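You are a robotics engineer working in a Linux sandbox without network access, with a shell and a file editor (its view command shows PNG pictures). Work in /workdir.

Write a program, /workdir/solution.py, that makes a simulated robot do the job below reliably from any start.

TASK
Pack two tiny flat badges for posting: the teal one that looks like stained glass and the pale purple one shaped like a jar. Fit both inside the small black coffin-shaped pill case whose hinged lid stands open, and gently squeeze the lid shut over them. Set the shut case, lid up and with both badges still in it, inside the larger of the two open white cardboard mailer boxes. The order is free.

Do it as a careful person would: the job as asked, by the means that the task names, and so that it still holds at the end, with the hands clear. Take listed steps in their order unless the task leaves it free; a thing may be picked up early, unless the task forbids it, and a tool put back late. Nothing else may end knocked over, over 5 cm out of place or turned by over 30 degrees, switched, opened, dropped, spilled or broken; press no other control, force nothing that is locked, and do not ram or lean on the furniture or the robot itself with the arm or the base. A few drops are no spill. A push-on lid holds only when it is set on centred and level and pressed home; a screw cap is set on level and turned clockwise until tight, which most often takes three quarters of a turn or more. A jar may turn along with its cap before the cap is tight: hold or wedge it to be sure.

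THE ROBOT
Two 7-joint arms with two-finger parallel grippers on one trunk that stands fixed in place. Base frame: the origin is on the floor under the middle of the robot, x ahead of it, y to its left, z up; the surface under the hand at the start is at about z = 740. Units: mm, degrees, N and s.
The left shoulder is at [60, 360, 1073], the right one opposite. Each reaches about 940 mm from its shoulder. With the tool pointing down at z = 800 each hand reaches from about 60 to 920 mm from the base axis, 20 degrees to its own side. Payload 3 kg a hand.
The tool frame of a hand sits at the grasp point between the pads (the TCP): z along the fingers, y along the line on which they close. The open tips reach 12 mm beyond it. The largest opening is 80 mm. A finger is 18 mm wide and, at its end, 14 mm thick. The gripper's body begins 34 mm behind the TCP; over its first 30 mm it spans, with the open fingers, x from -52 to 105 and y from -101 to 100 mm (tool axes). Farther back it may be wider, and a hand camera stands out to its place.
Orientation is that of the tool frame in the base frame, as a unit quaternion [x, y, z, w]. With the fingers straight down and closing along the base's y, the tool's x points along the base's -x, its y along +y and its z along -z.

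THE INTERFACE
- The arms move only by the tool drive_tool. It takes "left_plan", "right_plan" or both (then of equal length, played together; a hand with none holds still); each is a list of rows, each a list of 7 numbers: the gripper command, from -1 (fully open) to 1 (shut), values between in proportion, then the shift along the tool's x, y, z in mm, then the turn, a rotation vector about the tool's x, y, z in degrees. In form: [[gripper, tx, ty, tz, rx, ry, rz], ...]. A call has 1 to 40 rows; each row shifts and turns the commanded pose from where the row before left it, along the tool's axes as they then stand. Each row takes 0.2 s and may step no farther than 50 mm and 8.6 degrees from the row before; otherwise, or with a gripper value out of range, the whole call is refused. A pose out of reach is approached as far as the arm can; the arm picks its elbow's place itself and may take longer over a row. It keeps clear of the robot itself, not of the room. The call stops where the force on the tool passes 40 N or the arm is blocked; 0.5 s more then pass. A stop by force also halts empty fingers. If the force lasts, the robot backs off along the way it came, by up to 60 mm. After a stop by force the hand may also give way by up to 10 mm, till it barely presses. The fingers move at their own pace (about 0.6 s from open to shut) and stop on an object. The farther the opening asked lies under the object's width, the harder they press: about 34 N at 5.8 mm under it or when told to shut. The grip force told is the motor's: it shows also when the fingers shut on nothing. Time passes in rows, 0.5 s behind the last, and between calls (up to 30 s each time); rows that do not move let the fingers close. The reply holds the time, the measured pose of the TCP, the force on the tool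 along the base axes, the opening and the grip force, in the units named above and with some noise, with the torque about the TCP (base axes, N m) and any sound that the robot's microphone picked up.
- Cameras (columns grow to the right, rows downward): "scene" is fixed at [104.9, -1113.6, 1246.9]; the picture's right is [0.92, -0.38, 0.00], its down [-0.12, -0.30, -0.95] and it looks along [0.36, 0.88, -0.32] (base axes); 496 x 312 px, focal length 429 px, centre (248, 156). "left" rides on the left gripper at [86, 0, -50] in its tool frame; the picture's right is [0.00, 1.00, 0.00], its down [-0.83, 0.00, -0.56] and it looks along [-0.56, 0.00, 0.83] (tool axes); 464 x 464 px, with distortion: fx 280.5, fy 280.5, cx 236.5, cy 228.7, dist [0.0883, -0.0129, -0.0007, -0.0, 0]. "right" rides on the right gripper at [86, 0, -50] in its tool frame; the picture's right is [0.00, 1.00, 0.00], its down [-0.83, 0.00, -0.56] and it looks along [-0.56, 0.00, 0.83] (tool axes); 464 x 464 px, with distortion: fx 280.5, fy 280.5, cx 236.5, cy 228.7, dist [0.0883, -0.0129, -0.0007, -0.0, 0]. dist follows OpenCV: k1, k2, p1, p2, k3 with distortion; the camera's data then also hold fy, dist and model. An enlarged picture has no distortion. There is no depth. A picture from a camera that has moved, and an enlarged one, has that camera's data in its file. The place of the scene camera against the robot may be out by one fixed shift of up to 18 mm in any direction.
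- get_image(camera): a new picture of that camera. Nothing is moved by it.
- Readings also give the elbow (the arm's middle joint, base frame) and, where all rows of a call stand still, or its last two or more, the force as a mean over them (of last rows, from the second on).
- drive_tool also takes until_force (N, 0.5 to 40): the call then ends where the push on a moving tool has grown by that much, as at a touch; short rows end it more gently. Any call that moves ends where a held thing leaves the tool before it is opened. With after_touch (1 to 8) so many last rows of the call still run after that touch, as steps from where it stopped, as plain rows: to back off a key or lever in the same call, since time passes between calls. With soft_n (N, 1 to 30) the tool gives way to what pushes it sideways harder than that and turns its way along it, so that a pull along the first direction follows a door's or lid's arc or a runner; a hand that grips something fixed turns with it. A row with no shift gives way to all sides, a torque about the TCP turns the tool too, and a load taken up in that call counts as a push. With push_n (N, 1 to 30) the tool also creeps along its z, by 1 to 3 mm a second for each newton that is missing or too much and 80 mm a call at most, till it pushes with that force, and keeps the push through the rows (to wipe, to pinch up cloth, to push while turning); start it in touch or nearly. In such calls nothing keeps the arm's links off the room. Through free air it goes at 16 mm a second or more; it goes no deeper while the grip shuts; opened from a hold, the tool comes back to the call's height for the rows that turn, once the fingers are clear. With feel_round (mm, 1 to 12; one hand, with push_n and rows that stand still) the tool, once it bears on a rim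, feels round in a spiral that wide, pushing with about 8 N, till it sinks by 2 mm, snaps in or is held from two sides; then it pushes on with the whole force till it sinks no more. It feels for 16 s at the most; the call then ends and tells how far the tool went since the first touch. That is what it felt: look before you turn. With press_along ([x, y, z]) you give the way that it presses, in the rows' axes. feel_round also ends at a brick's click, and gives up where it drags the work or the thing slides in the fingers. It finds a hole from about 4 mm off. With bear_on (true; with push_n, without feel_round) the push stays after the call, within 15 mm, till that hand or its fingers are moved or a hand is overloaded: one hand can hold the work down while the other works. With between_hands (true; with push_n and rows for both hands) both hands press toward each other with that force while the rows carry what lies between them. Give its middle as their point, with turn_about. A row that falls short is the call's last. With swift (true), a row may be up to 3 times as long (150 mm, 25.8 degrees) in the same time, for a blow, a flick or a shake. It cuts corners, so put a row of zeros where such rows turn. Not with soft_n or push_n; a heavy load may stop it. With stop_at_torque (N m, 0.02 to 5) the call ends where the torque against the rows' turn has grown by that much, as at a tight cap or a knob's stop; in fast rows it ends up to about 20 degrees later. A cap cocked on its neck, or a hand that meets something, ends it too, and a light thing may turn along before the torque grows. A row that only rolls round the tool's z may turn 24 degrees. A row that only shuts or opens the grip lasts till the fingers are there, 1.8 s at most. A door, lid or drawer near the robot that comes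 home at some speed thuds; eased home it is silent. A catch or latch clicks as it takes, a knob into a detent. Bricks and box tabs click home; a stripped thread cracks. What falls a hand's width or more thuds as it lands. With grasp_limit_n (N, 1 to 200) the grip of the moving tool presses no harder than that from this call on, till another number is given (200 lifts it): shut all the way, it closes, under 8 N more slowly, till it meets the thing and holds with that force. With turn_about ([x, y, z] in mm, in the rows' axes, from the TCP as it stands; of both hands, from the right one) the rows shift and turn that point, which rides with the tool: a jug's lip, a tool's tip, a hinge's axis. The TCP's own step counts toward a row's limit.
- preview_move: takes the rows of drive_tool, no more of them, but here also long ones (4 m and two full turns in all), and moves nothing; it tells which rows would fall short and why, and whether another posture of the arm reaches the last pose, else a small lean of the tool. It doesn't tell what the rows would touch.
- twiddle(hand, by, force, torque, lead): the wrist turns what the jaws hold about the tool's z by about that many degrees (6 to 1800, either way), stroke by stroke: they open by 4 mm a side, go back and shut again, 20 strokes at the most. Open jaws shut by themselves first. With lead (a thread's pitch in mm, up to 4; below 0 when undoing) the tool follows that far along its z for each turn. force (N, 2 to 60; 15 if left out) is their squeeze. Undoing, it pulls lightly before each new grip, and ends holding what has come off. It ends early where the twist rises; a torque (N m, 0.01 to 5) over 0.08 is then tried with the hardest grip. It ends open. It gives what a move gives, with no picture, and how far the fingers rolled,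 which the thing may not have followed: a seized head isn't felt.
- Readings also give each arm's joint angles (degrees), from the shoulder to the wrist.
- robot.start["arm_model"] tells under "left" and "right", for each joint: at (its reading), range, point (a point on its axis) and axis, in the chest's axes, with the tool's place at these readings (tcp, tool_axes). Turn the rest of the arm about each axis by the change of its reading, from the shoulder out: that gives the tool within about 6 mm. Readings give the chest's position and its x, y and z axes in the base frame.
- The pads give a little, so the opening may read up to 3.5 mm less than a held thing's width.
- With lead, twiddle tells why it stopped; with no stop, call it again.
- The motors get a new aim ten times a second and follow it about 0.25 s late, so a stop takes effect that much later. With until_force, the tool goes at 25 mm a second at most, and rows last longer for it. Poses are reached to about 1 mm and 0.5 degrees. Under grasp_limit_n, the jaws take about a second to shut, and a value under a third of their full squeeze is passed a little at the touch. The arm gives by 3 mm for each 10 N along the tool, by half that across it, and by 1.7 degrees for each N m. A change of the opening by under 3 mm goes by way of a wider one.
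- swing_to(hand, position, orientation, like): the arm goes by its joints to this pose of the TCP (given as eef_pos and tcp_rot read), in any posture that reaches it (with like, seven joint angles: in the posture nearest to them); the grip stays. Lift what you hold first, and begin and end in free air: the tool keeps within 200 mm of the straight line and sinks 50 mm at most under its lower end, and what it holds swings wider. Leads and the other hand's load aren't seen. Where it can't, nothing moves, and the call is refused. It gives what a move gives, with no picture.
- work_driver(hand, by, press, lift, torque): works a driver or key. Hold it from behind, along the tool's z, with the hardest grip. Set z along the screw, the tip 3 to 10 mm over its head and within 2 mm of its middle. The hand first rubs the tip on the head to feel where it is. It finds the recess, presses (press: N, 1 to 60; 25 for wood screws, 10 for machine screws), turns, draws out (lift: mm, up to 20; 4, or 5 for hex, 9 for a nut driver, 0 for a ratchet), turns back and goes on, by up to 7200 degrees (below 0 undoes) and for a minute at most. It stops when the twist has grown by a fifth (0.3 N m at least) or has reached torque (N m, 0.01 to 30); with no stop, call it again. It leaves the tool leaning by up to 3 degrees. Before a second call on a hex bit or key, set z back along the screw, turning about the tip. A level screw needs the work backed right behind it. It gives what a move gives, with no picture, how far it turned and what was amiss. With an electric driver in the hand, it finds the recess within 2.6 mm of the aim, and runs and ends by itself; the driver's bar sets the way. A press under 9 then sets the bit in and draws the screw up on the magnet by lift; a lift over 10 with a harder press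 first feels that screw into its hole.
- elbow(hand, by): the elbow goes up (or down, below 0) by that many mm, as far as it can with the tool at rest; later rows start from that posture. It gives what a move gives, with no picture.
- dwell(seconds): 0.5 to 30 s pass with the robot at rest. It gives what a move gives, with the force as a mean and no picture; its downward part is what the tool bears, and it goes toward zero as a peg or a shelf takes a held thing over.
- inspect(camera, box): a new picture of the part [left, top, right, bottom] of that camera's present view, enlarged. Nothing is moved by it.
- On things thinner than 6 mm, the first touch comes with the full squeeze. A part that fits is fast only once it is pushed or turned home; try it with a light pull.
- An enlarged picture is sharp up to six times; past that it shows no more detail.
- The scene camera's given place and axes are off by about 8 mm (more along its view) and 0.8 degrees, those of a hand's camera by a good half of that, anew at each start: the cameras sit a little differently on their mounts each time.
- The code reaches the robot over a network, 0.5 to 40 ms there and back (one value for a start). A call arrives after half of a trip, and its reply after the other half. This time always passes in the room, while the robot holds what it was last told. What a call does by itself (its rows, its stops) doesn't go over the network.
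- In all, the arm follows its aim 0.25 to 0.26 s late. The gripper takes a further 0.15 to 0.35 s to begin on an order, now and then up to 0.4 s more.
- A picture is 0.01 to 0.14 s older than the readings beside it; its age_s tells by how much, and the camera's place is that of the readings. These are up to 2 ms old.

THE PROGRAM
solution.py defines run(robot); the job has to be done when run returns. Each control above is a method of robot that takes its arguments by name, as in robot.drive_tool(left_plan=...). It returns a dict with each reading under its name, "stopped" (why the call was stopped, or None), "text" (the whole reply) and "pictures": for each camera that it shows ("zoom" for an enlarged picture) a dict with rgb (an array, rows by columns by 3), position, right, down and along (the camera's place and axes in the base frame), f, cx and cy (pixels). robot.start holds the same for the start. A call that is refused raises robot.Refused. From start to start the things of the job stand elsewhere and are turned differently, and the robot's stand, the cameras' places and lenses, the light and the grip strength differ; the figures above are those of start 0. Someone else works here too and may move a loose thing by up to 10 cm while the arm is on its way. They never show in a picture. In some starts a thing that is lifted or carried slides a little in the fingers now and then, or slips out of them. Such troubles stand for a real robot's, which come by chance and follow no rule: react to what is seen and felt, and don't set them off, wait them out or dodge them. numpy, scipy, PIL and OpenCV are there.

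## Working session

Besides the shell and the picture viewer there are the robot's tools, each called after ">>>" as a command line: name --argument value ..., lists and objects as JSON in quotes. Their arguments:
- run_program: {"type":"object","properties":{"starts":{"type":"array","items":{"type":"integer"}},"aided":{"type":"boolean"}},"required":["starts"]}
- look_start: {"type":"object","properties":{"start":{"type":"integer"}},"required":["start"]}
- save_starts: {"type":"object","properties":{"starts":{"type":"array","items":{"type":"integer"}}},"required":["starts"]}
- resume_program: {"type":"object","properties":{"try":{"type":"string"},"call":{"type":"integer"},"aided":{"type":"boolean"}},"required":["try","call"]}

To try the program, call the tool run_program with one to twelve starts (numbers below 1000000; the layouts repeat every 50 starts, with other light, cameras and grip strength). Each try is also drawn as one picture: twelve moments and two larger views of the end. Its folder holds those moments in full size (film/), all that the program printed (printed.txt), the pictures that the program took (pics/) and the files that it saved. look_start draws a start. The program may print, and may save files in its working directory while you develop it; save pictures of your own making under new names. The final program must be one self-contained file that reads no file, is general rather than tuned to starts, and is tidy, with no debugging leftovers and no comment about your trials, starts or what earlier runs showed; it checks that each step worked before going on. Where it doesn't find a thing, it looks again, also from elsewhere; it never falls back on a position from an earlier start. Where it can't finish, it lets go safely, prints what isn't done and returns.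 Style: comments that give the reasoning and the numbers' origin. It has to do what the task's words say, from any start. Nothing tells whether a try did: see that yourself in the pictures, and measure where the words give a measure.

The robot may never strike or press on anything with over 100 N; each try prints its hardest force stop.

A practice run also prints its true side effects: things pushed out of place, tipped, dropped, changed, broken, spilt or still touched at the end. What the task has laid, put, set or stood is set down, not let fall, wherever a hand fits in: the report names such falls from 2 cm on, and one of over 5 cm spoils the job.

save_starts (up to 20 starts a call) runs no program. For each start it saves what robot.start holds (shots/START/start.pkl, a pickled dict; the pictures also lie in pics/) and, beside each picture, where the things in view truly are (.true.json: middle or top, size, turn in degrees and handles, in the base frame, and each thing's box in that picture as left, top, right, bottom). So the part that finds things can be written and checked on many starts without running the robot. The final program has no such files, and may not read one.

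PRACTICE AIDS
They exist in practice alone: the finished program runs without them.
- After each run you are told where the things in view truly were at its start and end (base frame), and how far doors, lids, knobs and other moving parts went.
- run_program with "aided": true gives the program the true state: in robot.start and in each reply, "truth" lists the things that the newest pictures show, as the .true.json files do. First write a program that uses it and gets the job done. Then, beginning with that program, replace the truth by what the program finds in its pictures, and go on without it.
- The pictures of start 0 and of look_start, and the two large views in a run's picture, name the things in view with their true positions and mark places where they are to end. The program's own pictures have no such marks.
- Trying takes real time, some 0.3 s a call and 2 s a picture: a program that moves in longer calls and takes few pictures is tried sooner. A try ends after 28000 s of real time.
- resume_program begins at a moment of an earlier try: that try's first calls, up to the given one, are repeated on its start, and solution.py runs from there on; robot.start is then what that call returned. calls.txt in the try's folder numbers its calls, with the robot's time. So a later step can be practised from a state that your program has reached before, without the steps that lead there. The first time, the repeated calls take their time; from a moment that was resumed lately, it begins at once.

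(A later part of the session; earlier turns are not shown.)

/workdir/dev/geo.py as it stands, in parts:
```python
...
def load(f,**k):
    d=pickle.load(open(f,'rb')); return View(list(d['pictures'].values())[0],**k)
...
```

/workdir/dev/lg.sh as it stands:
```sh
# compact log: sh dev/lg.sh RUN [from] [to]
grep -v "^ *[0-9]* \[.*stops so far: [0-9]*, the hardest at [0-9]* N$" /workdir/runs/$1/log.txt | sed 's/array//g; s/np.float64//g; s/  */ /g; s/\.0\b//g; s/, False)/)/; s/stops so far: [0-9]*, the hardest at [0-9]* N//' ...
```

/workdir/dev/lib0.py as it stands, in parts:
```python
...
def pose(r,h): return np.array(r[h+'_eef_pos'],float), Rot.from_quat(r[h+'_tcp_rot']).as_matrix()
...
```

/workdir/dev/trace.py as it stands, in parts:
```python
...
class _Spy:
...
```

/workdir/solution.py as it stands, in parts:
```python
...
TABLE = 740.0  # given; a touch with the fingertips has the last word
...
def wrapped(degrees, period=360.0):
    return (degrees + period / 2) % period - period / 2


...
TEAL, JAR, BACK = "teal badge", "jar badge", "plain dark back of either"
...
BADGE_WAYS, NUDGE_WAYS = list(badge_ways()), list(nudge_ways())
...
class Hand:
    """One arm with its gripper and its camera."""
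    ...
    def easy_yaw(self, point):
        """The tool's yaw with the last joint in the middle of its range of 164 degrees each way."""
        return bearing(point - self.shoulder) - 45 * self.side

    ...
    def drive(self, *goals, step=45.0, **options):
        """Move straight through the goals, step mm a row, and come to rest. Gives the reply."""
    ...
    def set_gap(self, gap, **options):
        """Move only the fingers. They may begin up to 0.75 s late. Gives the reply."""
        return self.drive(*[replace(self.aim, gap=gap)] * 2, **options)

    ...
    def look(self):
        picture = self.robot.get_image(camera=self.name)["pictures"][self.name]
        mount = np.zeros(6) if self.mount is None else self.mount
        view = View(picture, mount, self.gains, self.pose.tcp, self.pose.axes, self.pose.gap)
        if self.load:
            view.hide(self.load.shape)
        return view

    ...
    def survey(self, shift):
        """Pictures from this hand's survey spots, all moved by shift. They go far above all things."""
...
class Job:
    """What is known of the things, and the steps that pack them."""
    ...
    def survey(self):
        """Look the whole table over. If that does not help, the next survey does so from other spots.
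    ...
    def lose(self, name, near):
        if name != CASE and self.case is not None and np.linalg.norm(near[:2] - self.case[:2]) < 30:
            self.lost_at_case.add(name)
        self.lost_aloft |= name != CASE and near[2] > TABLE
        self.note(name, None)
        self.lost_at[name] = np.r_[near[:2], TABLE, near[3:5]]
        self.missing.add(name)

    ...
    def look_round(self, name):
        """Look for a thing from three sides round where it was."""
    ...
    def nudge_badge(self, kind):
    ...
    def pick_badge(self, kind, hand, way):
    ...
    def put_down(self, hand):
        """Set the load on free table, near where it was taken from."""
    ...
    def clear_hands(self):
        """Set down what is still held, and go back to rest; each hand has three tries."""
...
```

View /workdir/tmp/mp.png

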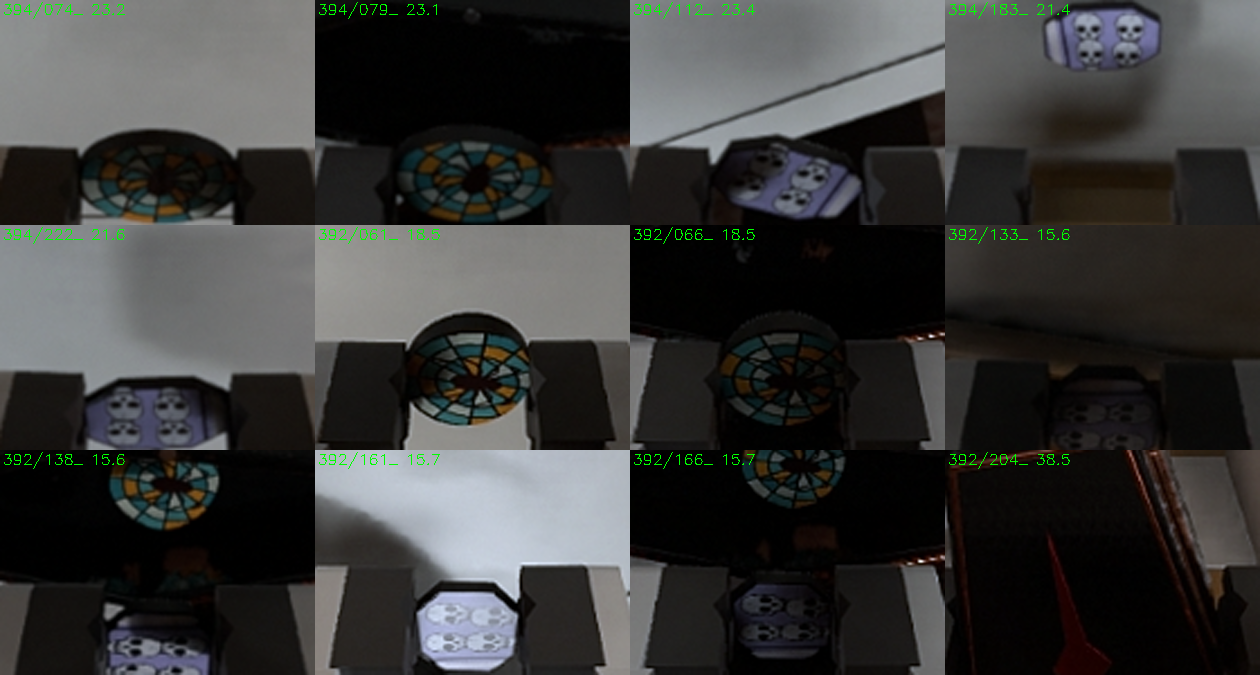

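```bash
cd /workdir && cat > dev/gx.py <<'EOF'


# ======== development: compare grip settings on the jar badge (not part of the program)
VARIANTS=[(10,0),(10,1.3),(25,0),(25,1.3),(5,1.3)]
_V=[None]; _grip=Hand.grip
def _g(h,name,way,spot,parts,view,force,gaps):
    f,press=_V[0]
    if press: h.set_gap(h.aim.gap,push_n=4)
    return _grip(h,name,way,spot,parts,view,f,gaps)
Hand.grip=_g
def run(robot):
    job=Job(_Spy(robot)); job.survey(); hand=job.right; done=0
    out=open('gx.txt','a')
    for attempt in range(120):
        if done>=35: break
        _V[0]=VARIANTS[done%len(VARIANTS)]; counted=False
        try:
            if job.missing: job.look_round(min(job.missing)); continue
            if hand.load: job.put_down(hand); continue
            if job.loose[JAR] is None:
                if job.surveys>4: break
                job.survey(); continue
            options=job.options(JAR,[w for w in BADGE_WAYS if w.drawback<4 and abs(wrapped(w.poses[0].yaw,180))<20],job.loose[JAR],[hand],3.0)
            if not options: job.nudge_badge(JAR); continue
            job.packers=lambda *a:[]
            try: job.pick_badge(JAR,hand,options[0][1])
            except Dropped: done+=1; counted=True; raise
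            done+=1; counted=True; job.surveys=0; gap=hand.pose.gap
            a=hand.aim; to=np.r_[420,-290,a.tcp[2]]; far=replace(a,tcp=to+[0,-50,20],yaw=a.yaw+np.sign(hand.easy_yaw(to)-a.yaw)*50)
            hand.drive(replace(a,tcp=a.tcp+[0,0,20]),far,replace(a,tcp=to+[0,60,20]),far,replace(a,tcp=to),step=30)
            slid=hand.load.slid(hand.look())
            print(*_V[0],'held',slid,gap,hand.pose.gap,file=out,flush=True); counted=False
            hand.load.origin=np.r_[420,-290,TABLE,hand.aim.yaw-options[0][1].poses[0].yaw]
            job.put_down(hand)
        except Stuck as why:
            if counted: print(*_V[0],'lost',0,0,0,file=out,flush=True)
            if isinstance(why,Dropped): job.lose(why.load.name,np.r_[why.where,why.load.origin[3:]])
    job.clear_hands()
EOF
cat src/*.py dev/trace.py dev/gx.py > solution.py && sed -i "s/^def _save(tag,\*x): .*/def _save(tag,*x): pass/" solution.py && python3 -c "import solution"
```

```text
(no output)
```

>>> run_program --starts '[394,390,398,306,43]' --aided true

```text
start 394: the program ran to its end; ended at 2040 s after 1085 calls; force stops 15, the hardest at 40 N; side effects: none; picture: runs/042_start394/film.png
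truly, at the start (base frame, mm): stained glass badge middle [448.0, -324.0, 741.0], turned -95.0 degrees; hinged pill case middle [583.0, 39.0, 748.0], turned -114.0 degrees; skull jar badge middle [377.0, -156.0, 741.0], turned 57.0 degrees; pill case lid middle [595.0, 68.0, 772.0], turned to 115.0 degrees (shut 0.0, open 115.0); large white mailer box top [750.0, -211.0, 762.0], turned -132.0 degrees; right dust flap of the large white mailer box middle [687.0, -277.0, 844.0], turned to 125.0 degrees (shut 0.0, open 200.0); plush bat middle [727.0, 186.0, 793.0]; sealed tube of pins middle [636.0, 217.0, 756.0], turned -65.0 degrees; string doll middle [658.0, 185.0, 752.0], turned -90.0 degrees; lid of the large white mailer box middle [672.0, -140.0, 817.0], turned to 192.4 degrees (shut 0.0, open 205.0); tuck of the large white mailer box middle [628.0, -100.0, 806.0], turned to 86.0 degrees (shut 0.0, open 90.0); skeleton arm middle [650.0, 275.0, 753.0], turned to 0.8 degrees (shut -45.0, open 45.0); jointed skeleton toy middle [651.0, 325.0, 774.0], turned -90.0 degrees; melting skull figurine middle [793.0, 36.0, 800.0], turned -90.0 degrees; rose skull figurine middle [826.0, 297.0, 792.0], turned -90.0 degrees; wrapped planner middle [667.0, 277.0, 746.0], turned -90.0 degrees
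truly, at the end (base frame, mm): stained glass badge middle [448.0, -324.0, 741.0], turned -95.0 degrees; hinged pill case middle [583.0, 39.0, 748.0], turned -114.0 degrees; skull jar badge middle [418.0, -267.0, 741.0], turned -168.0 degrees; pill case lid middle [595.0, 68.0, 772.0], turned to 115.0 degrees (shut 0.0, open 115.0); coffin box lid middle [459.0, 348.0, 782.0], turned -90.0 degrees; printed zip pouch middle [455.0, 506.0, 756.0], its own corners [[398.0, 591.0, 753.0], [370.0, 430.0, 754.0], [548.0, 401.0, 759.0], [557.0, 633.0, 757.0]], 97% lying open; cat keychain middle [451.0, -598.0, 742.0], turned -90.0 degrees; key ring middle [504.0, -606.0, 742.0], turned to 0.0 degrees (shut -80.0, open 80.0); coffin box middle [459.0, 348.0, 759.0], turned -90.0 degrees; skeleton sock middle [467.0, 619.0, 747.0], its own corners [[399.0, 647.0, 741.0], [344.0, 517.0, 738.0], [629.0, 602.0, 747.0], [641.0, 670.0, 742.0]], 100% lying open; back long flap of the tall grey carton middle [672.0, 736.0, 976.0], turned to 91.0 degrees (shut 0.0, open 200.0); ghost earrings on card middle [435.0, 293.0, 747.0], turned -90.0 degrees; postage stamp badge middle [550.0, -500.0, 741.0], turned -90.0 degrees; skeleton hand on backing card middle [613.0, 514.0, 743.0], turned -90.0 degrees; oval ghost plaque middle [470.0, -800.0, 742.0], turned -90.0 degrees; potion bottle ornament middle [597.0, 378.0, 748.0], turned -90.0 degrees
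truly, parts that move: pill case lid turns from 0 (shut) to 115 (open) degrees: 115 at the start, 115 to 115 on the way, 115 at the end; right dust flap of the large white mailer box turns from 0 (shut) to 200 (open) degrees: 125 at the start, 125 to 125 on the way, 125 at the end; lid of the large white mailer box turns from 0 (shut) to 205 (open) degrees: 192.4 at the start, 192.4 to 192.4 on the way, 192.4 at the end; tuck of the large white mailer box turns from 0 (shut) to 90 (open) degrees: 86 at the start, 86 to 86 on the way, 86 at the end; skeleton arm turns from -45 (shut) to 45 (open) degrees: 0.8 at the start, 0.8 to 0.8 on the way, 0.8 at the end; skeleton leg turns from -45 (shut) to 45 (open) degrees: 9.3 at the start, 9.3 to 9.3 on the way, 9.3 at the end; key ring turns from -80 (shut) to 80 (open) degrees: 0 at the start, -0.1 to 0 on the way, 0 at the end; back long flap of the tall grey carton turns from 0 (shut) to 200 (open) degrees: 91 at the start, 91 to 91 on the way, 91 at the end

start 390: the program ran to its end; ended at 2041 s after 1099 calls; force stops 19, the hardest at 40 N; side effects: none; picture: runs/042_start390/film.png
truly, at the start (base frame, mm): stained glass badge middle [371.0, -190.0, 741.0], turned 11.0 degrees; hinged pill case middle [599.0, 66.0, 748.0], turned 161.0 degrees; skull jar badge middle [405.0, -159.0, 741.0], turned -121.0 degrees; pill case lid middle [629.0, 56.0, 772.0], turned to 115.0 degrees (shut 0.0, open 115.0); large white mailer box top [750.0, -211.0, 762.0], turned -132.0 degrees; right dust flap of the large white mailer box middle [687.0, -277.0, 844.0], turned to 125.0 degrees (shut 0.0, open 200.0); lid of the large white mailer box middle [672.0, -140.0, 817.0], turned to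 192.4 degrees (shut 0.0, open 205.0); left dust flap of the large white mailer box middle [804.0, -149.0, 848.0], turned to 96.0 degrees (shut 0.0, open 200.0); skeleton leg middle [592.0, 286.0, 753.0], turned to 9.3 degrees (shut -45.0, open 45.0); skeleton leg middle [588.0, 311.0, 754.0], turned to -15.0 degrees (shut -45.0, open 45.0); tuck of the brown mailer box middle [845.0, -384.0, 884.0], turned to 78.0 degrees (shut 0.0, open 90.0); jointed skeleton toy middle [651.0, 325.0, 774.0], turned -90.0 degrees; tuck of the large white mailer box middle [628.0, -100.0, 806.0], turned to 86.0 degrees (shut 0.0, open 90.0); coffin box lid middle [459.0, 348.0, 782.0], turned -90.0 degrees; sealed tube of pins middle [636.0, 217.0, 756.0], turned -65.0 degrees; rag doll charm middle [542.0, 303.0, 747.0], turned -90.0 degrees
truly, at the end (base frame, mm): stained glass badge middle [371.0, -190.0, 741.0], turned 11.0 degrees; hinged pill case middle [599.0, 66.0, 748.0], turned 161.0 degrees; skull jar badge middle [422.0, -336.0, 741.0], turned -52.0 degrees; pill case lid middle [629.0, 56.0, 772.0], turned to 115.0 degrees (shut 0.0, open 115.0); coffin box lid middle [459.0, 348.0, 782.0], turned -90.0 degrees; printed zip pouch middle [455.0, 506.0, 756.0], its own corners [[398.0, 591.0, 753.0], [370.0, 430.0, 754.0], [548.0, 401.0, 759.0], [557.0, 633.0, 757.0]], 97% lying open; cat keychain middle [451.0, -598.0, 742.0], turned -90.0 degrees; key ring middle [504.0, -606.0, 742.0], turned to 0.0 degrees (shut -80.0, open 80.0); coffin box middle [459.0, 348.0, 759.0], turned -90.0 degrees; skeleton sock middle [467.0, 619.0, 747.0], its own corners [[399.0, 647.0, 741.0], [344.0, 517.0, 738.0], [629.0, 602.0, 747.0], [641.0, 670.0, 742.0]], 100% lying open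; back long flap of the tall grey carton middle [672.0, 736.0, 976.0], turned to 91.0 degrees (shut 0.0, open 200.0); ghost earrings on card middle [435.0, 293.0, 747.0], turned -90.0 degrees; postage stamp badge middle [550.0, -500.0, 741.0], turned -90.0 degrees; oval ghost plaque middle [470.0, -800.0, 742.0], turned -90.0 degrees; skeleton hand on backing card middle [613.0, 514.0, 743.0], turned -90.0 degrees; potion bottle ornament middle [597.0, 378.0, 748.0], turned -90.0 degrees
truly, parts that move: pill case lid turns from 0 (shut) to 115 (open) degrees: 115 at the start, 115 to 115 on the way, 115 at the end; right dust flap of the large white mailer box turns from 0 (shut) to 200 (open) degrees: 125 at the start, 125 to 125 on the way, 125 at the end; lid of the large white mailer box turns from 0 (shut) to 205 (open) degrees: 192.4 at the start, 192.4 to 192.4 on the way, 192.4 at the end; left dust flap of the large white mailer box turns from 0 (shut) to 200 (open) degrees: 96 at the start, 96 to 96 on the way, 96 at the end; skeleton leg turns from -45 (shut) to 45 (open) degrees: 9.3 at the start, 9.3 to 9.3 on the way, 9.3 at the end; skeleton leg turns from -45 (shut) to 45 (open) degrees: -15 at the start, -15 to -15 on the way, -15 at the end; tuck of the brown mailer box turns from 0 (shut) to 90 (open) degrees: 78 at the start, 78 to 78 on the way, 78 at the end; tuck of the large white mailer box turns from 0 (shut) to 90 (open) degrees: 86 at the start, 86 to 86 on the way, 86 at the end

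start 398: the program ran to its end; ended at 570 s after 362 calls; force stops 0; side effects: none; picture: runs/042_start398/film.png
truly, at the start (base frame, mm): stained glass badge middle [389.0, -186.0, 741.0], turned 108.0 degrees; hinged pill case middle [574.0, 169.0, 748.0], turned -23.0 degrees; pill case lid middle [545.0, 180.0, 772.0], turned to 115.0 degrees (shut 0.0, open 115.0); large white mailer box top [750.0, -111.0, 762.0], turned -132.0 degrees; right dust flap of the large white mailer box middle [687.0, -177.0, 844.0], turned to 125.0 degrees (shut 0.0, open 200.0); heart box lid middle [420.0, 131.0, 786.0], turned -90.0 degrees; spider pen middle [456.0, 302.0, 747.0], turned -95.0 degrees; bookmark middle [485.0, 273.0, 745.0], turned -90.0 degrees; pen button middle [529.0, 297.0, 746.0], slid to -0.0 (shut 0.0, open 5.0); feather page marker middle [451.0, 287.0, 743.0], turned -90.0 degrees; key ring middle [448.0, 240.0, 742.0], turned to -0.1 degrees (shut -80.0, open 80.0); feather page marker middle [452.0, 284.0, 742.0], turned -90.0 degrees; feather page marker middle [454.0, 279.0, 741.0], turned -90.0 degrees; sticky note pack middle [460.0, 346.0, 744.0], turned -90.0 degrees; skull charm middle [521.0, 334.0, 743.0], turned -90.0 degrees; tuck of the brown mailer box middle [845.0, -284.0, 884.0], turned to 78.0 degrees (shut 0.0, open 90.0)
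truly, at the end (base frame, mm): stained glass badge middle [389.0, -186.0, 741.0], turned 108.0 degrees; hinged pill case middle [574.0, 169.0, 748.0], turned -23.0 degrees; skull jar badge middle [432.0, -345.0, 748.0], turned -39.0 degrees; pill case lid middle [545.0, 180.0, 772.0], turned to 115.0 degrees (shut 0.0, open 115.0); coffin box lid middle [459.0, 448.0, 782.0], turned -90.0 degrees; coffin box middle [459.0, 448.0, 759.0], turned -90.0 degrees; ghost earrings on card middle [435.0, 393.0, 747.0], turned -90.0 degrees; oval ghost plaque middle [470.0, -700.0, 742.0], turned -90.0 degrees; printed zip pouch middle [455.0, 606.0, 756.0], its own corners [[398.0, 691.0, 753.0], [370.0, 530.0, 754.0], [548.0, 501.0, 759.0], [557.0, 733.0, 757.0]], 97% lying open; cat keychain middle [451.0, -498.0, 742.0], turned -90.0 degrees; sticky note pack middle [460.0, 346.0, 744.0], turned -90.0 degrees; rag doll charm middle [542.0, 403.0, 747.0], turned -90.0 degrees; key ring middle [504.0, -506.0, 742.0], turned to 0.0 degrees (shut -80.0, open 80.0); skeleton leg middle [588.0, 411.0, 754.0], turned to -15.0 degrees (shut -45.0, open 45.0); potion bottle ornament middle [597.0, 478.0, 748.0], turned -90.0 degrees; zombie charm middle [537.0, 364.0, 741.0], turned -90.0 degrees
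truly, parts that move: pill case lid turns from 0 (shut) to 115 (open) degrees: 115 at the start, 115 to 115 on the way, 115 at the end; right dust flap of the large white mailer box turns from 0 (shut) to 200 (open) degrees: 125 at the start, 125 to 125 on the way, 125 at the end; pen button slides from 0 (shut) to 5 (open) mm: -0 at the start, -0 to -0 on the way, -0 at the end; key ring turns from -80 (shut) to 80 (open) degrees: -0.1 at the start, -0.1 to 0 on the way, 0 at the end; tuck of the brown mailer box turns from 0 (shut) to 90 (open) degrees: 78 at the start, 78 to 78 on the way, 78 at the end; skeleton leg turns from -45 (shut) to 45 (open) degrees: -15 at the start, -15 to 9.3 on the way, -15 at the end; tuck of the large white mailer box turns from 0 (shut) to 90 (open) degrees: 86 at the start, 86 to 86 on the way, 86 at the end; lid of the large white mailer box turns from 0 (shut) to 205 (open) degrees: 192.4 at the start, 192.4 to 192.4 on the way, 192.4 at the end

start 306: the program ran to its end; ended at 2018 s after 1144 calls; force stops 19, the hardest at 40 N; side effects: none; picture: runs/042_start306/film.png
truly, at the start (base frame, mm): hinged pill case middle [554.0, 178.0, 748.0], turned -94.0 degrees; pill case lid middle [555.0, 209.0, 772.0], turned to 115.0 degrees (shut 0.0, open 115.0); large white mailer box top [700.0, -111.0, 762.0], turned -132.0 degrees; right dust flap of the large white mailer box middle [637.0, -177.0, 844.0], turned to 125.0 degrees (shut 0.0, open 200.0); lid of the large white mailer box middle [622.0, -40.0, 817.0], turned to 192.4 degrees (shut 0.0, open 205.0); left dust flap of the large white mailer box middle [754.0, -49.0, 848.0], turned to 96.0 degrees (shut 0.0, open 200.0);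 large white mailer box middle [700.0, -111.0, 794.0], turned -132.0 degrees; tuck of the brown mailer box middle [795.0, -284.0, 884.0], turned to 78.0 degrees (shut 0.0, open 90.0); tuck of the large white mailer box middle [578.0, 0.0, 806.0], turned to 86.0 degrees (shut 0.0, open 90.0); gridded measuring board middle [664.0, -85.0, 752.0], turned -85.0 degrees; lid of the brown mailer box middle [795.0, -294.0, 834.0], turned to 104.0 degrees (shut 0.0, open 205.0); right dust flap of the brown mailer box middle [728.0, -346.0, 810.0], turned to 96.0 degrees (shut 0.0, open 200.0); small coffin box lid middle [635.0, -339.0, 772.0], turned -90.0 degrees; jointed skeleton toy middle [601.0, 425.0, 774.0], turned -90.0 degrees; plush bat middle [677.0, 286.0, 793.0]; skeleton leg middle [538.0, 411.0, 754.0], turned to -15.0 degrees (shut -45.0, open 45.0)
truly, at the end (base frame, mm): stained glass badge middle [341.0, 12.0, 741.0], turned -106.0 degrees; hinged pill case middle [554.0, 178.0, 748.0], turned -94.0 degrees; skull jar badge middle [417.0, -314.0, 741.0], turned -129.0 degrees; pill case lid middle [555.0, 209.0, 772.0], turned to 115.0 degrees (shut 0.0, open 115.0); coffin box lid middle [409.0, 448.0, 782.0], turned -90.0 degrees; coffin box middle [409.0, 448.0, 759.0], turned -90.0 degrees; ghost earrings on card middle [385.0, 393.0, 747.0], turned -90.0 degrees; oval ghost plaque middle [420.0, -700.0, 742.0], turned -90.0 degrees; printed zip pouch middle [405.0, 606.0, 756.0], its own corners [[348.0, 691.0, 753.0], [320.0, 530.0, 754.0], [498.0, 501.0, 759.0], [507.0, 733.0, 757.0]], 97% lying open; rag doll charm middle [492.0, 403.0, 747.0], turned -90.0 degrees; skeleton leg middle [538.0, 411.0, 754.0], turned to -15.0 degrees (shut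 -45.0, open 45.0); potion bottle ornament middle [547.0, 478.0, 748.0], turned -90.0 degrees; key ring middle [454.0, -506.0, 742.0], turned to 0.0 degrees (shut -80.0, open 80.0); cat keychain middle [401.0, -498.0, 742.0], turned -90.0 degrees; potion bottle ornament middle [553.0, 494.0, 744.0], turned -90.0 degrees; sticky note pack middle [410.0, 346.0, 744.0], turned -90.0 degrees
truly, parts that move: pill case lid turns from 0 (shut) to 115 (open) degrees: 115 at the start, 115 to 115 on the way, 115 at the end; right dust flap of the large white mailer box turns from 0 (shut) to 200 (open) degrees: 125 at the start, 125 to 125 on the way, 125 at the end; lid of the large white mailer box turns from 0 (shut) to 205 (open) degrees: 192.4 at the start, 192.4 to 192.4 on the way, 192.4 at the end; left dust flap of the large white mailer box turns from 0 (shut) to 200 (open) degrees: 96 at the start, 96 to 96 on the way, 96 at the end; tuck of the brown mailer box turns from 0 (shut) to 90 (open) degrees: 78 at the start, 78 to 78 on the way, 78 at the end; tuck of the large white mailer box turns from 0 (shut) to 90 (open) degrees: 86 at the start, 86 to 86 on the way, 86 at the end; lid of the brown mailer box turns from 0 (shut) to 205 (open) degrees: 104 at the start, 104 to 104 on the way, 104 at the end; right dust flap of the brown mailer box turns from 0 (shut) to 200 (open) degrees: 96 at the start, 96 to 96 on the way, 96 at the end

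start 43: the program ran to its end; ended at 2977 s after 1735 calls; force stops 39, the hardest at 40 N; side effects: none; picture: runs/042_start43/film.png
truly, at the start (base frame, mm): stained glass badge middle [360.0, -276.0, 741.0], turned 170.0 degrees; hinged pill case middle [558.0, 122.0, 748.0], turned -49.0 degrees; skull jar badge middle [346.0, -20.0, 741.0], turned -72.0 degrees; pill case lid middle [536.0, 145.0, 772.0], turned to 115.0 degrees (shut 0.0, open 115.0); large white mailer box top [700.0, -161.0, 762.0], turned -132.0 degrees; right dust flap of the large white mailer box middle [637.0, -227.0, 844.0], turned to 125.0 degrees (shut 0.0, open 200.0); jointed skeleton toy middle [601.0, 375.0, 774.0], turned -90.0 degrees; plush bat middle [677.0, 236.0, 793.0]; tuck of the brown mailer box middle [795.0, -334.0, 884.0], turned to 78.0 degrees (shut 0.0, open 90.0); skeleton arm middle [600.0, 325.0, 753.0], turned to 0.8 degrees (shut -45.0, open 45.0); skeleton arm middle [597.0, 401.0, 756.0], turned to 0.0 degrees (shut -45.0, open 45.0); hooded figurine middle [753.0, 432.0, 814.0], turned -90.0 degrees; skeleton leg middle [542.0, 336.0, 753.0], turned to 9.3 degrees (shut -45.0, open 45.0); skeleton leg middle [538.0, 361.0, 754.0], turned to -15.0 degrees (shut -45.0, open 45.0); sealed tube of pins middle [586.0, 267.0, 756.0], turned -65.0 degrees; wrapped planner middle [617.0, 327.0, 746.0], turned -90.0 degrees
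truly, at the end (base frame, mm): stained glass badge middle [360.0, -276.0, 741.0], turned 170.0 degrees; hinged pill case middle [558.0, 122.0, 748.0], turned -49.0 degrees; skull jar badge middle [430.0, -316.0, 748.0], turned -111.0 degrees; pill case lid middle [536.0, 145.0, 772.0], turned to 115.0 degrees (shut 0.0, open 115.0); coffin box lid middle [409.0, 398.0, 782.0], turned -90.0 degrees; printed zip pouch middle [405.0, 556.0, 756.0], its own corners [[348.0, 641.0, 753.0], [320.0, 480.0, 754.0], [498.0, 451.0, 759.0], [507.0, 683.0, 757.0]], 97% lying open; coffin box middle [409.0, 398.0, 759.0], turned -90.0 degrees; key ring middle [454.0, -556.0, 742.0], turned to 0.0 degrees (shut -80.0, open 80.0); cat keychain middle [401.0, -548.0, 742.0], turned -90.0 degrees; potion bottle ornament middle [547.0, 428.0, 748.0], turned -90.0 degrees; ghost earrings on card middle [385.0, 343.0, 747.0], turned -90.0 degrees; oval ghost plaque middle [420.0, -750.0, 742.0], turned -90.0 degrees; potion bottle ornament middle [553.0, 444.0, 744.0], turned -90.0 degrees; rag doll charm middle [492.0, 353.0, 747.0], turned -90.0 degrees; skeleton leg middle [538.0, 361.0, 754.0], turned to -15.0 degrees (shut -45.0, open 45.0); potion bottle ornament middle [585.0, 432.0, 746.0], turned -90.0 degrees
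truly, parts that move: pill case lid turns from 0 (shut) to 115 (open) degrees: 115 at the start, 115 to 115 on the way, 115 at the end; right dust flap of the large white mailer box turns from 0 (shut) to 200 (open) degrees: 125 at the start, 125 to 125 on the way, 125 at the end; tuck of the brown mailer box turns from 0 (shut) to 90 (open) degrees: 78 at the start, 78 to 78 on the way, 78 at the end; skeleton arm turns from -45 (shut) to 45 (open) degrees: 0.8 at the start, 0.8 to 0.8 on the way, 0.8 at the end; skeleton arm turns from -45 (shut) to 45 (open) degrees: 0 at the start, 0 to 0 on the way, 0 at the end; skeleton leg turns from -45 (shut) to 45 (open) degrees: 9.3 at the start, 9.3 to 9.3 on the way, 9.3 at the end; skeleton leg turns from -45 (shut) to 45 (open) degrees: -15 at the start, -15 to -15 on the way, -15 at the end; skeleton leg turns from -45 (shut) to 45 (open) degrees: -15 at the start, -15 to 9.3 on the way, -15 at the end
```

```bash
cd /workdir; cat > dev/gxs.py <<'EOF'
import glob,sys,collections,numpy as np
T=collections.defaultdict(list)
for f in sorted(glob.glob(f'runs/{sys.argv[1]}_start*/gx.txt')):
    per=collections.defaultdict(str)
    for l in open(f):
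        a=l.split(); v=tuple(a[:-4]); s=a[-3]
        o='L' if a[-4]=='lost' else '?' if s=='None' else 'S' if abs(float(s))>4.5 else 's' if abs(float(s))>2 else '.'
        per[v]+=o; T[v].append(o)
    print(f.split('/')[1],{'/'.join(k):v for k,v in per.items()})
for v,o in T.items(): print(v,len(o),dict(collections.Counter(o)))
EOF
python3 dev/gxs.py 042; for r in 394 390 306 43; do grep -c "" runs/042_start$r/moves.txt; done; grep -v touch runs/042_start394/moves.txt | grep -i "stopped" | cut -c1-260 | head -8; sh dev/lg.sh 042_start394 1 2000 | grep '!!' | sed 's/[0-9.-]\+/N/g' | sort | uniq -c
```

```text
042_start306 {'10/0': '....s.L', '10/1.3': '..SssLL', '25/0': 'ssLL.?.', '25/1.3': '.L.L.?L', '5/1.3': 'LLsLLLL'}
042_start390 {'10/0': '...L.L.', '10/1.3': 'S..L..L', '25/0': '..LS...', '25/1.3': '.s..LLS', '5/1.3': 'SLL?LLL'}
042_start394 {'10/0': 's...L..', '10/1.3': '....ss.', '25/0': '.......', '25/1.3': '.sL.SSS', '5/1.3': 'L.....s'}
042_start398 {'10/0': '.', '10/1.3': '.', '25/0': '.', '25/1.3': 'L'}
042_start43 {'10/0': 'L.s....', '10/1.3': '.S.ssSS', '25/0': '....?..', '25/1.3': 'ss..ss', '5/1.3': '...S.s'}
('10', '0') 29 {'.': 21, 's': 3, 'L': 5}
('10', '1.3') 29 {'.': 14, 'S': 5, 's': 6, 'L': 4}
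('25', '0') 29 {'s': 2, 'L': 3, '.': 21, '?': 2, 'S': 1}
('25', '1.3') 28 {'.': 10, 'L': 7, '?': 1, 's': 6, 'S': 4}
('5', '1.3') 27 {'L': 12, 's': 3, 'S': 2, '?': 1, '.': 9}
848
843
873
1272
137 259.0 r 28 [418.9, -264.4, 752.6] 38.7 0.1 [0.5, 0.6, -0.3] [14, 20, 0, 157, -2, 2, -36] stopped in row 17 (right hand): the force on the tool passed its limit at 40 N (the readings are from after the stop); the commanded pose is now the measured one
161 307.2 r 4 [418.2, -265.0, 752.3] 17.1 0.1 [1.0, -0.8, -0.4] [14, 20, 0, 157, -1, 2, -36] stopped in row 1 (right hand): the force on the tool passed its limit at 40 N (the readings are from after the stop); the commanded pose is now the measured one
180 335.4 r 4 [416.7, -265.0, 752.3] 29.0 0.0 [-0.8, 1.2, 0.2] [21, 20, -1, 157, 19, 2, -59] stopped in row 1 (right hand): the force on the tool passed its limit at 40 N (the readings are from after the stop); the commanded pose is now the measured one
199 363.7 r 4 [417.0, -264.3, 752.3] 31.7 0.0 [-0.9, 0.2, 0.3] [34, 21, -9, 154, 43, 5, -75] stopped in row 1 (right hand): the force on the tool passed its limit at 40 N (the readings are from after the stop); the commanded pose is now the measured one
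218 391.9 r 4 [417.6, -264.6, 752.4] 33.7 0.1 [-0.2, 0.5, -0.2] [134, -32, -135, 149, -77, 22, 11] stopped in row 1 (right hand): the force on the tool passed its limit at 40 N (the readings are from after the stop); the commanded pose is now the measured one
236 418.0 r 4 [417.6, -265.6, 752.5] 37.8 0.1 [-0.7, -0.1, 0.0] [124, -39, -127, 149, -83, 30, 18] stopped in row 2 (right hand): the force on the tool passed its limit at 40 N (the readings are from after the stop); the commanded pose is now the measured one
240 425.5 r 34 [419.2, -307.3, 813.3] 0.3 0.1 [-0.4, -1.4, -0.6] [100, -33, -107, 155, -70, 33, -24] stopped in row 8 (right hand): the held thing left the tool; the commanded pose is now the measured one
338 619.2 r 4 [423.0, -264.8, 754.3] 0.1 0.1 [-0.5, 1.8, 5.5] [114, -51, -118, 148, -89, 43, 59] stopped in row 1 (right hand): the force on the tool passed its limit at 40 N (the readings are from after the stop); the commanded pose is now the measured one
     13  !! the fingers shut to N mm, which is not the jar badge
      1  !! the jar badge slipped out of the fingers
```

```bash
cd /workdir && ls && ls src dev && wc -l src/* && cat mk.sh && ls runs | tail -20
```

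```text
dev
mk.sh
mks.sh
pics
runs
shots
solution.py
src
start0
tab.py
tmp
dev:
a1.py
a2.py
a3.py
a4.py
a5.py
b1.py
b2.py
b3.py
bd.py
c1.py
c2.py
c3.py
c4.py
c5.py
c6.py
c7.py
c8.py
c9.py
calall.py
dry.sh
e1.py
e2.py
e3.py
ed.py
feas.py
geo.py
grips.py
gx.py
gxs.py
hm.py
hm2.py
lg.sh
lib0.py
lw.py
mont.py
mp.py
off.py
old_survey.py
plan0.py
r1.py
r2.py
r3.py
sab.py
sm.py
survey_job.py
t1.py
t10.py
t2.py
t3.py
t4.py
t5.py
t6.py
t7.py
t8.py
t9.py
trace.py
u1.py
u2.py
u3.py
u4.py
u5.py
u6.py
u7.py
v1.py
v10.py
v11.py
v2.py
v3.py
v4.py
v5.py
v6.py
v7.py
v8.py
v9.py
ver.py
w1.py
w2.py
where.py
x1.py
x2.py
y1.py
y2.py
y3.py
y4.py
y5.py
y6.py
y7.py
y8.py
y9.py
z1.py
z2.py
z3.py

src:
a_view.py
b_map.py
c_find.py
d_plan.py
e_hand.py
f_job.py
  374 src/a_view.py
  105 src/b_map.py
  378 src/c_find.py
  335 src/d_plan.py
  243 src/e_hand.py
  535 src/f_job.py
 1970 total
cd /workdir; if [ "$1" = final ]; then cat src/*.py > solution.py; else cat src/*.py dev/trace.py > solution.py; fi; python -c "import solution" && wc -l solution.py
040_start390
040_start391
040_start392
040_start393
040_start394
040_start395
040_start396
040_start397
040_start398
040_start41
041_start393
041_start394
041_start43
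041_start45
041_start47
042_start306
042_start390
042_start394
042_start398
042_start43
```

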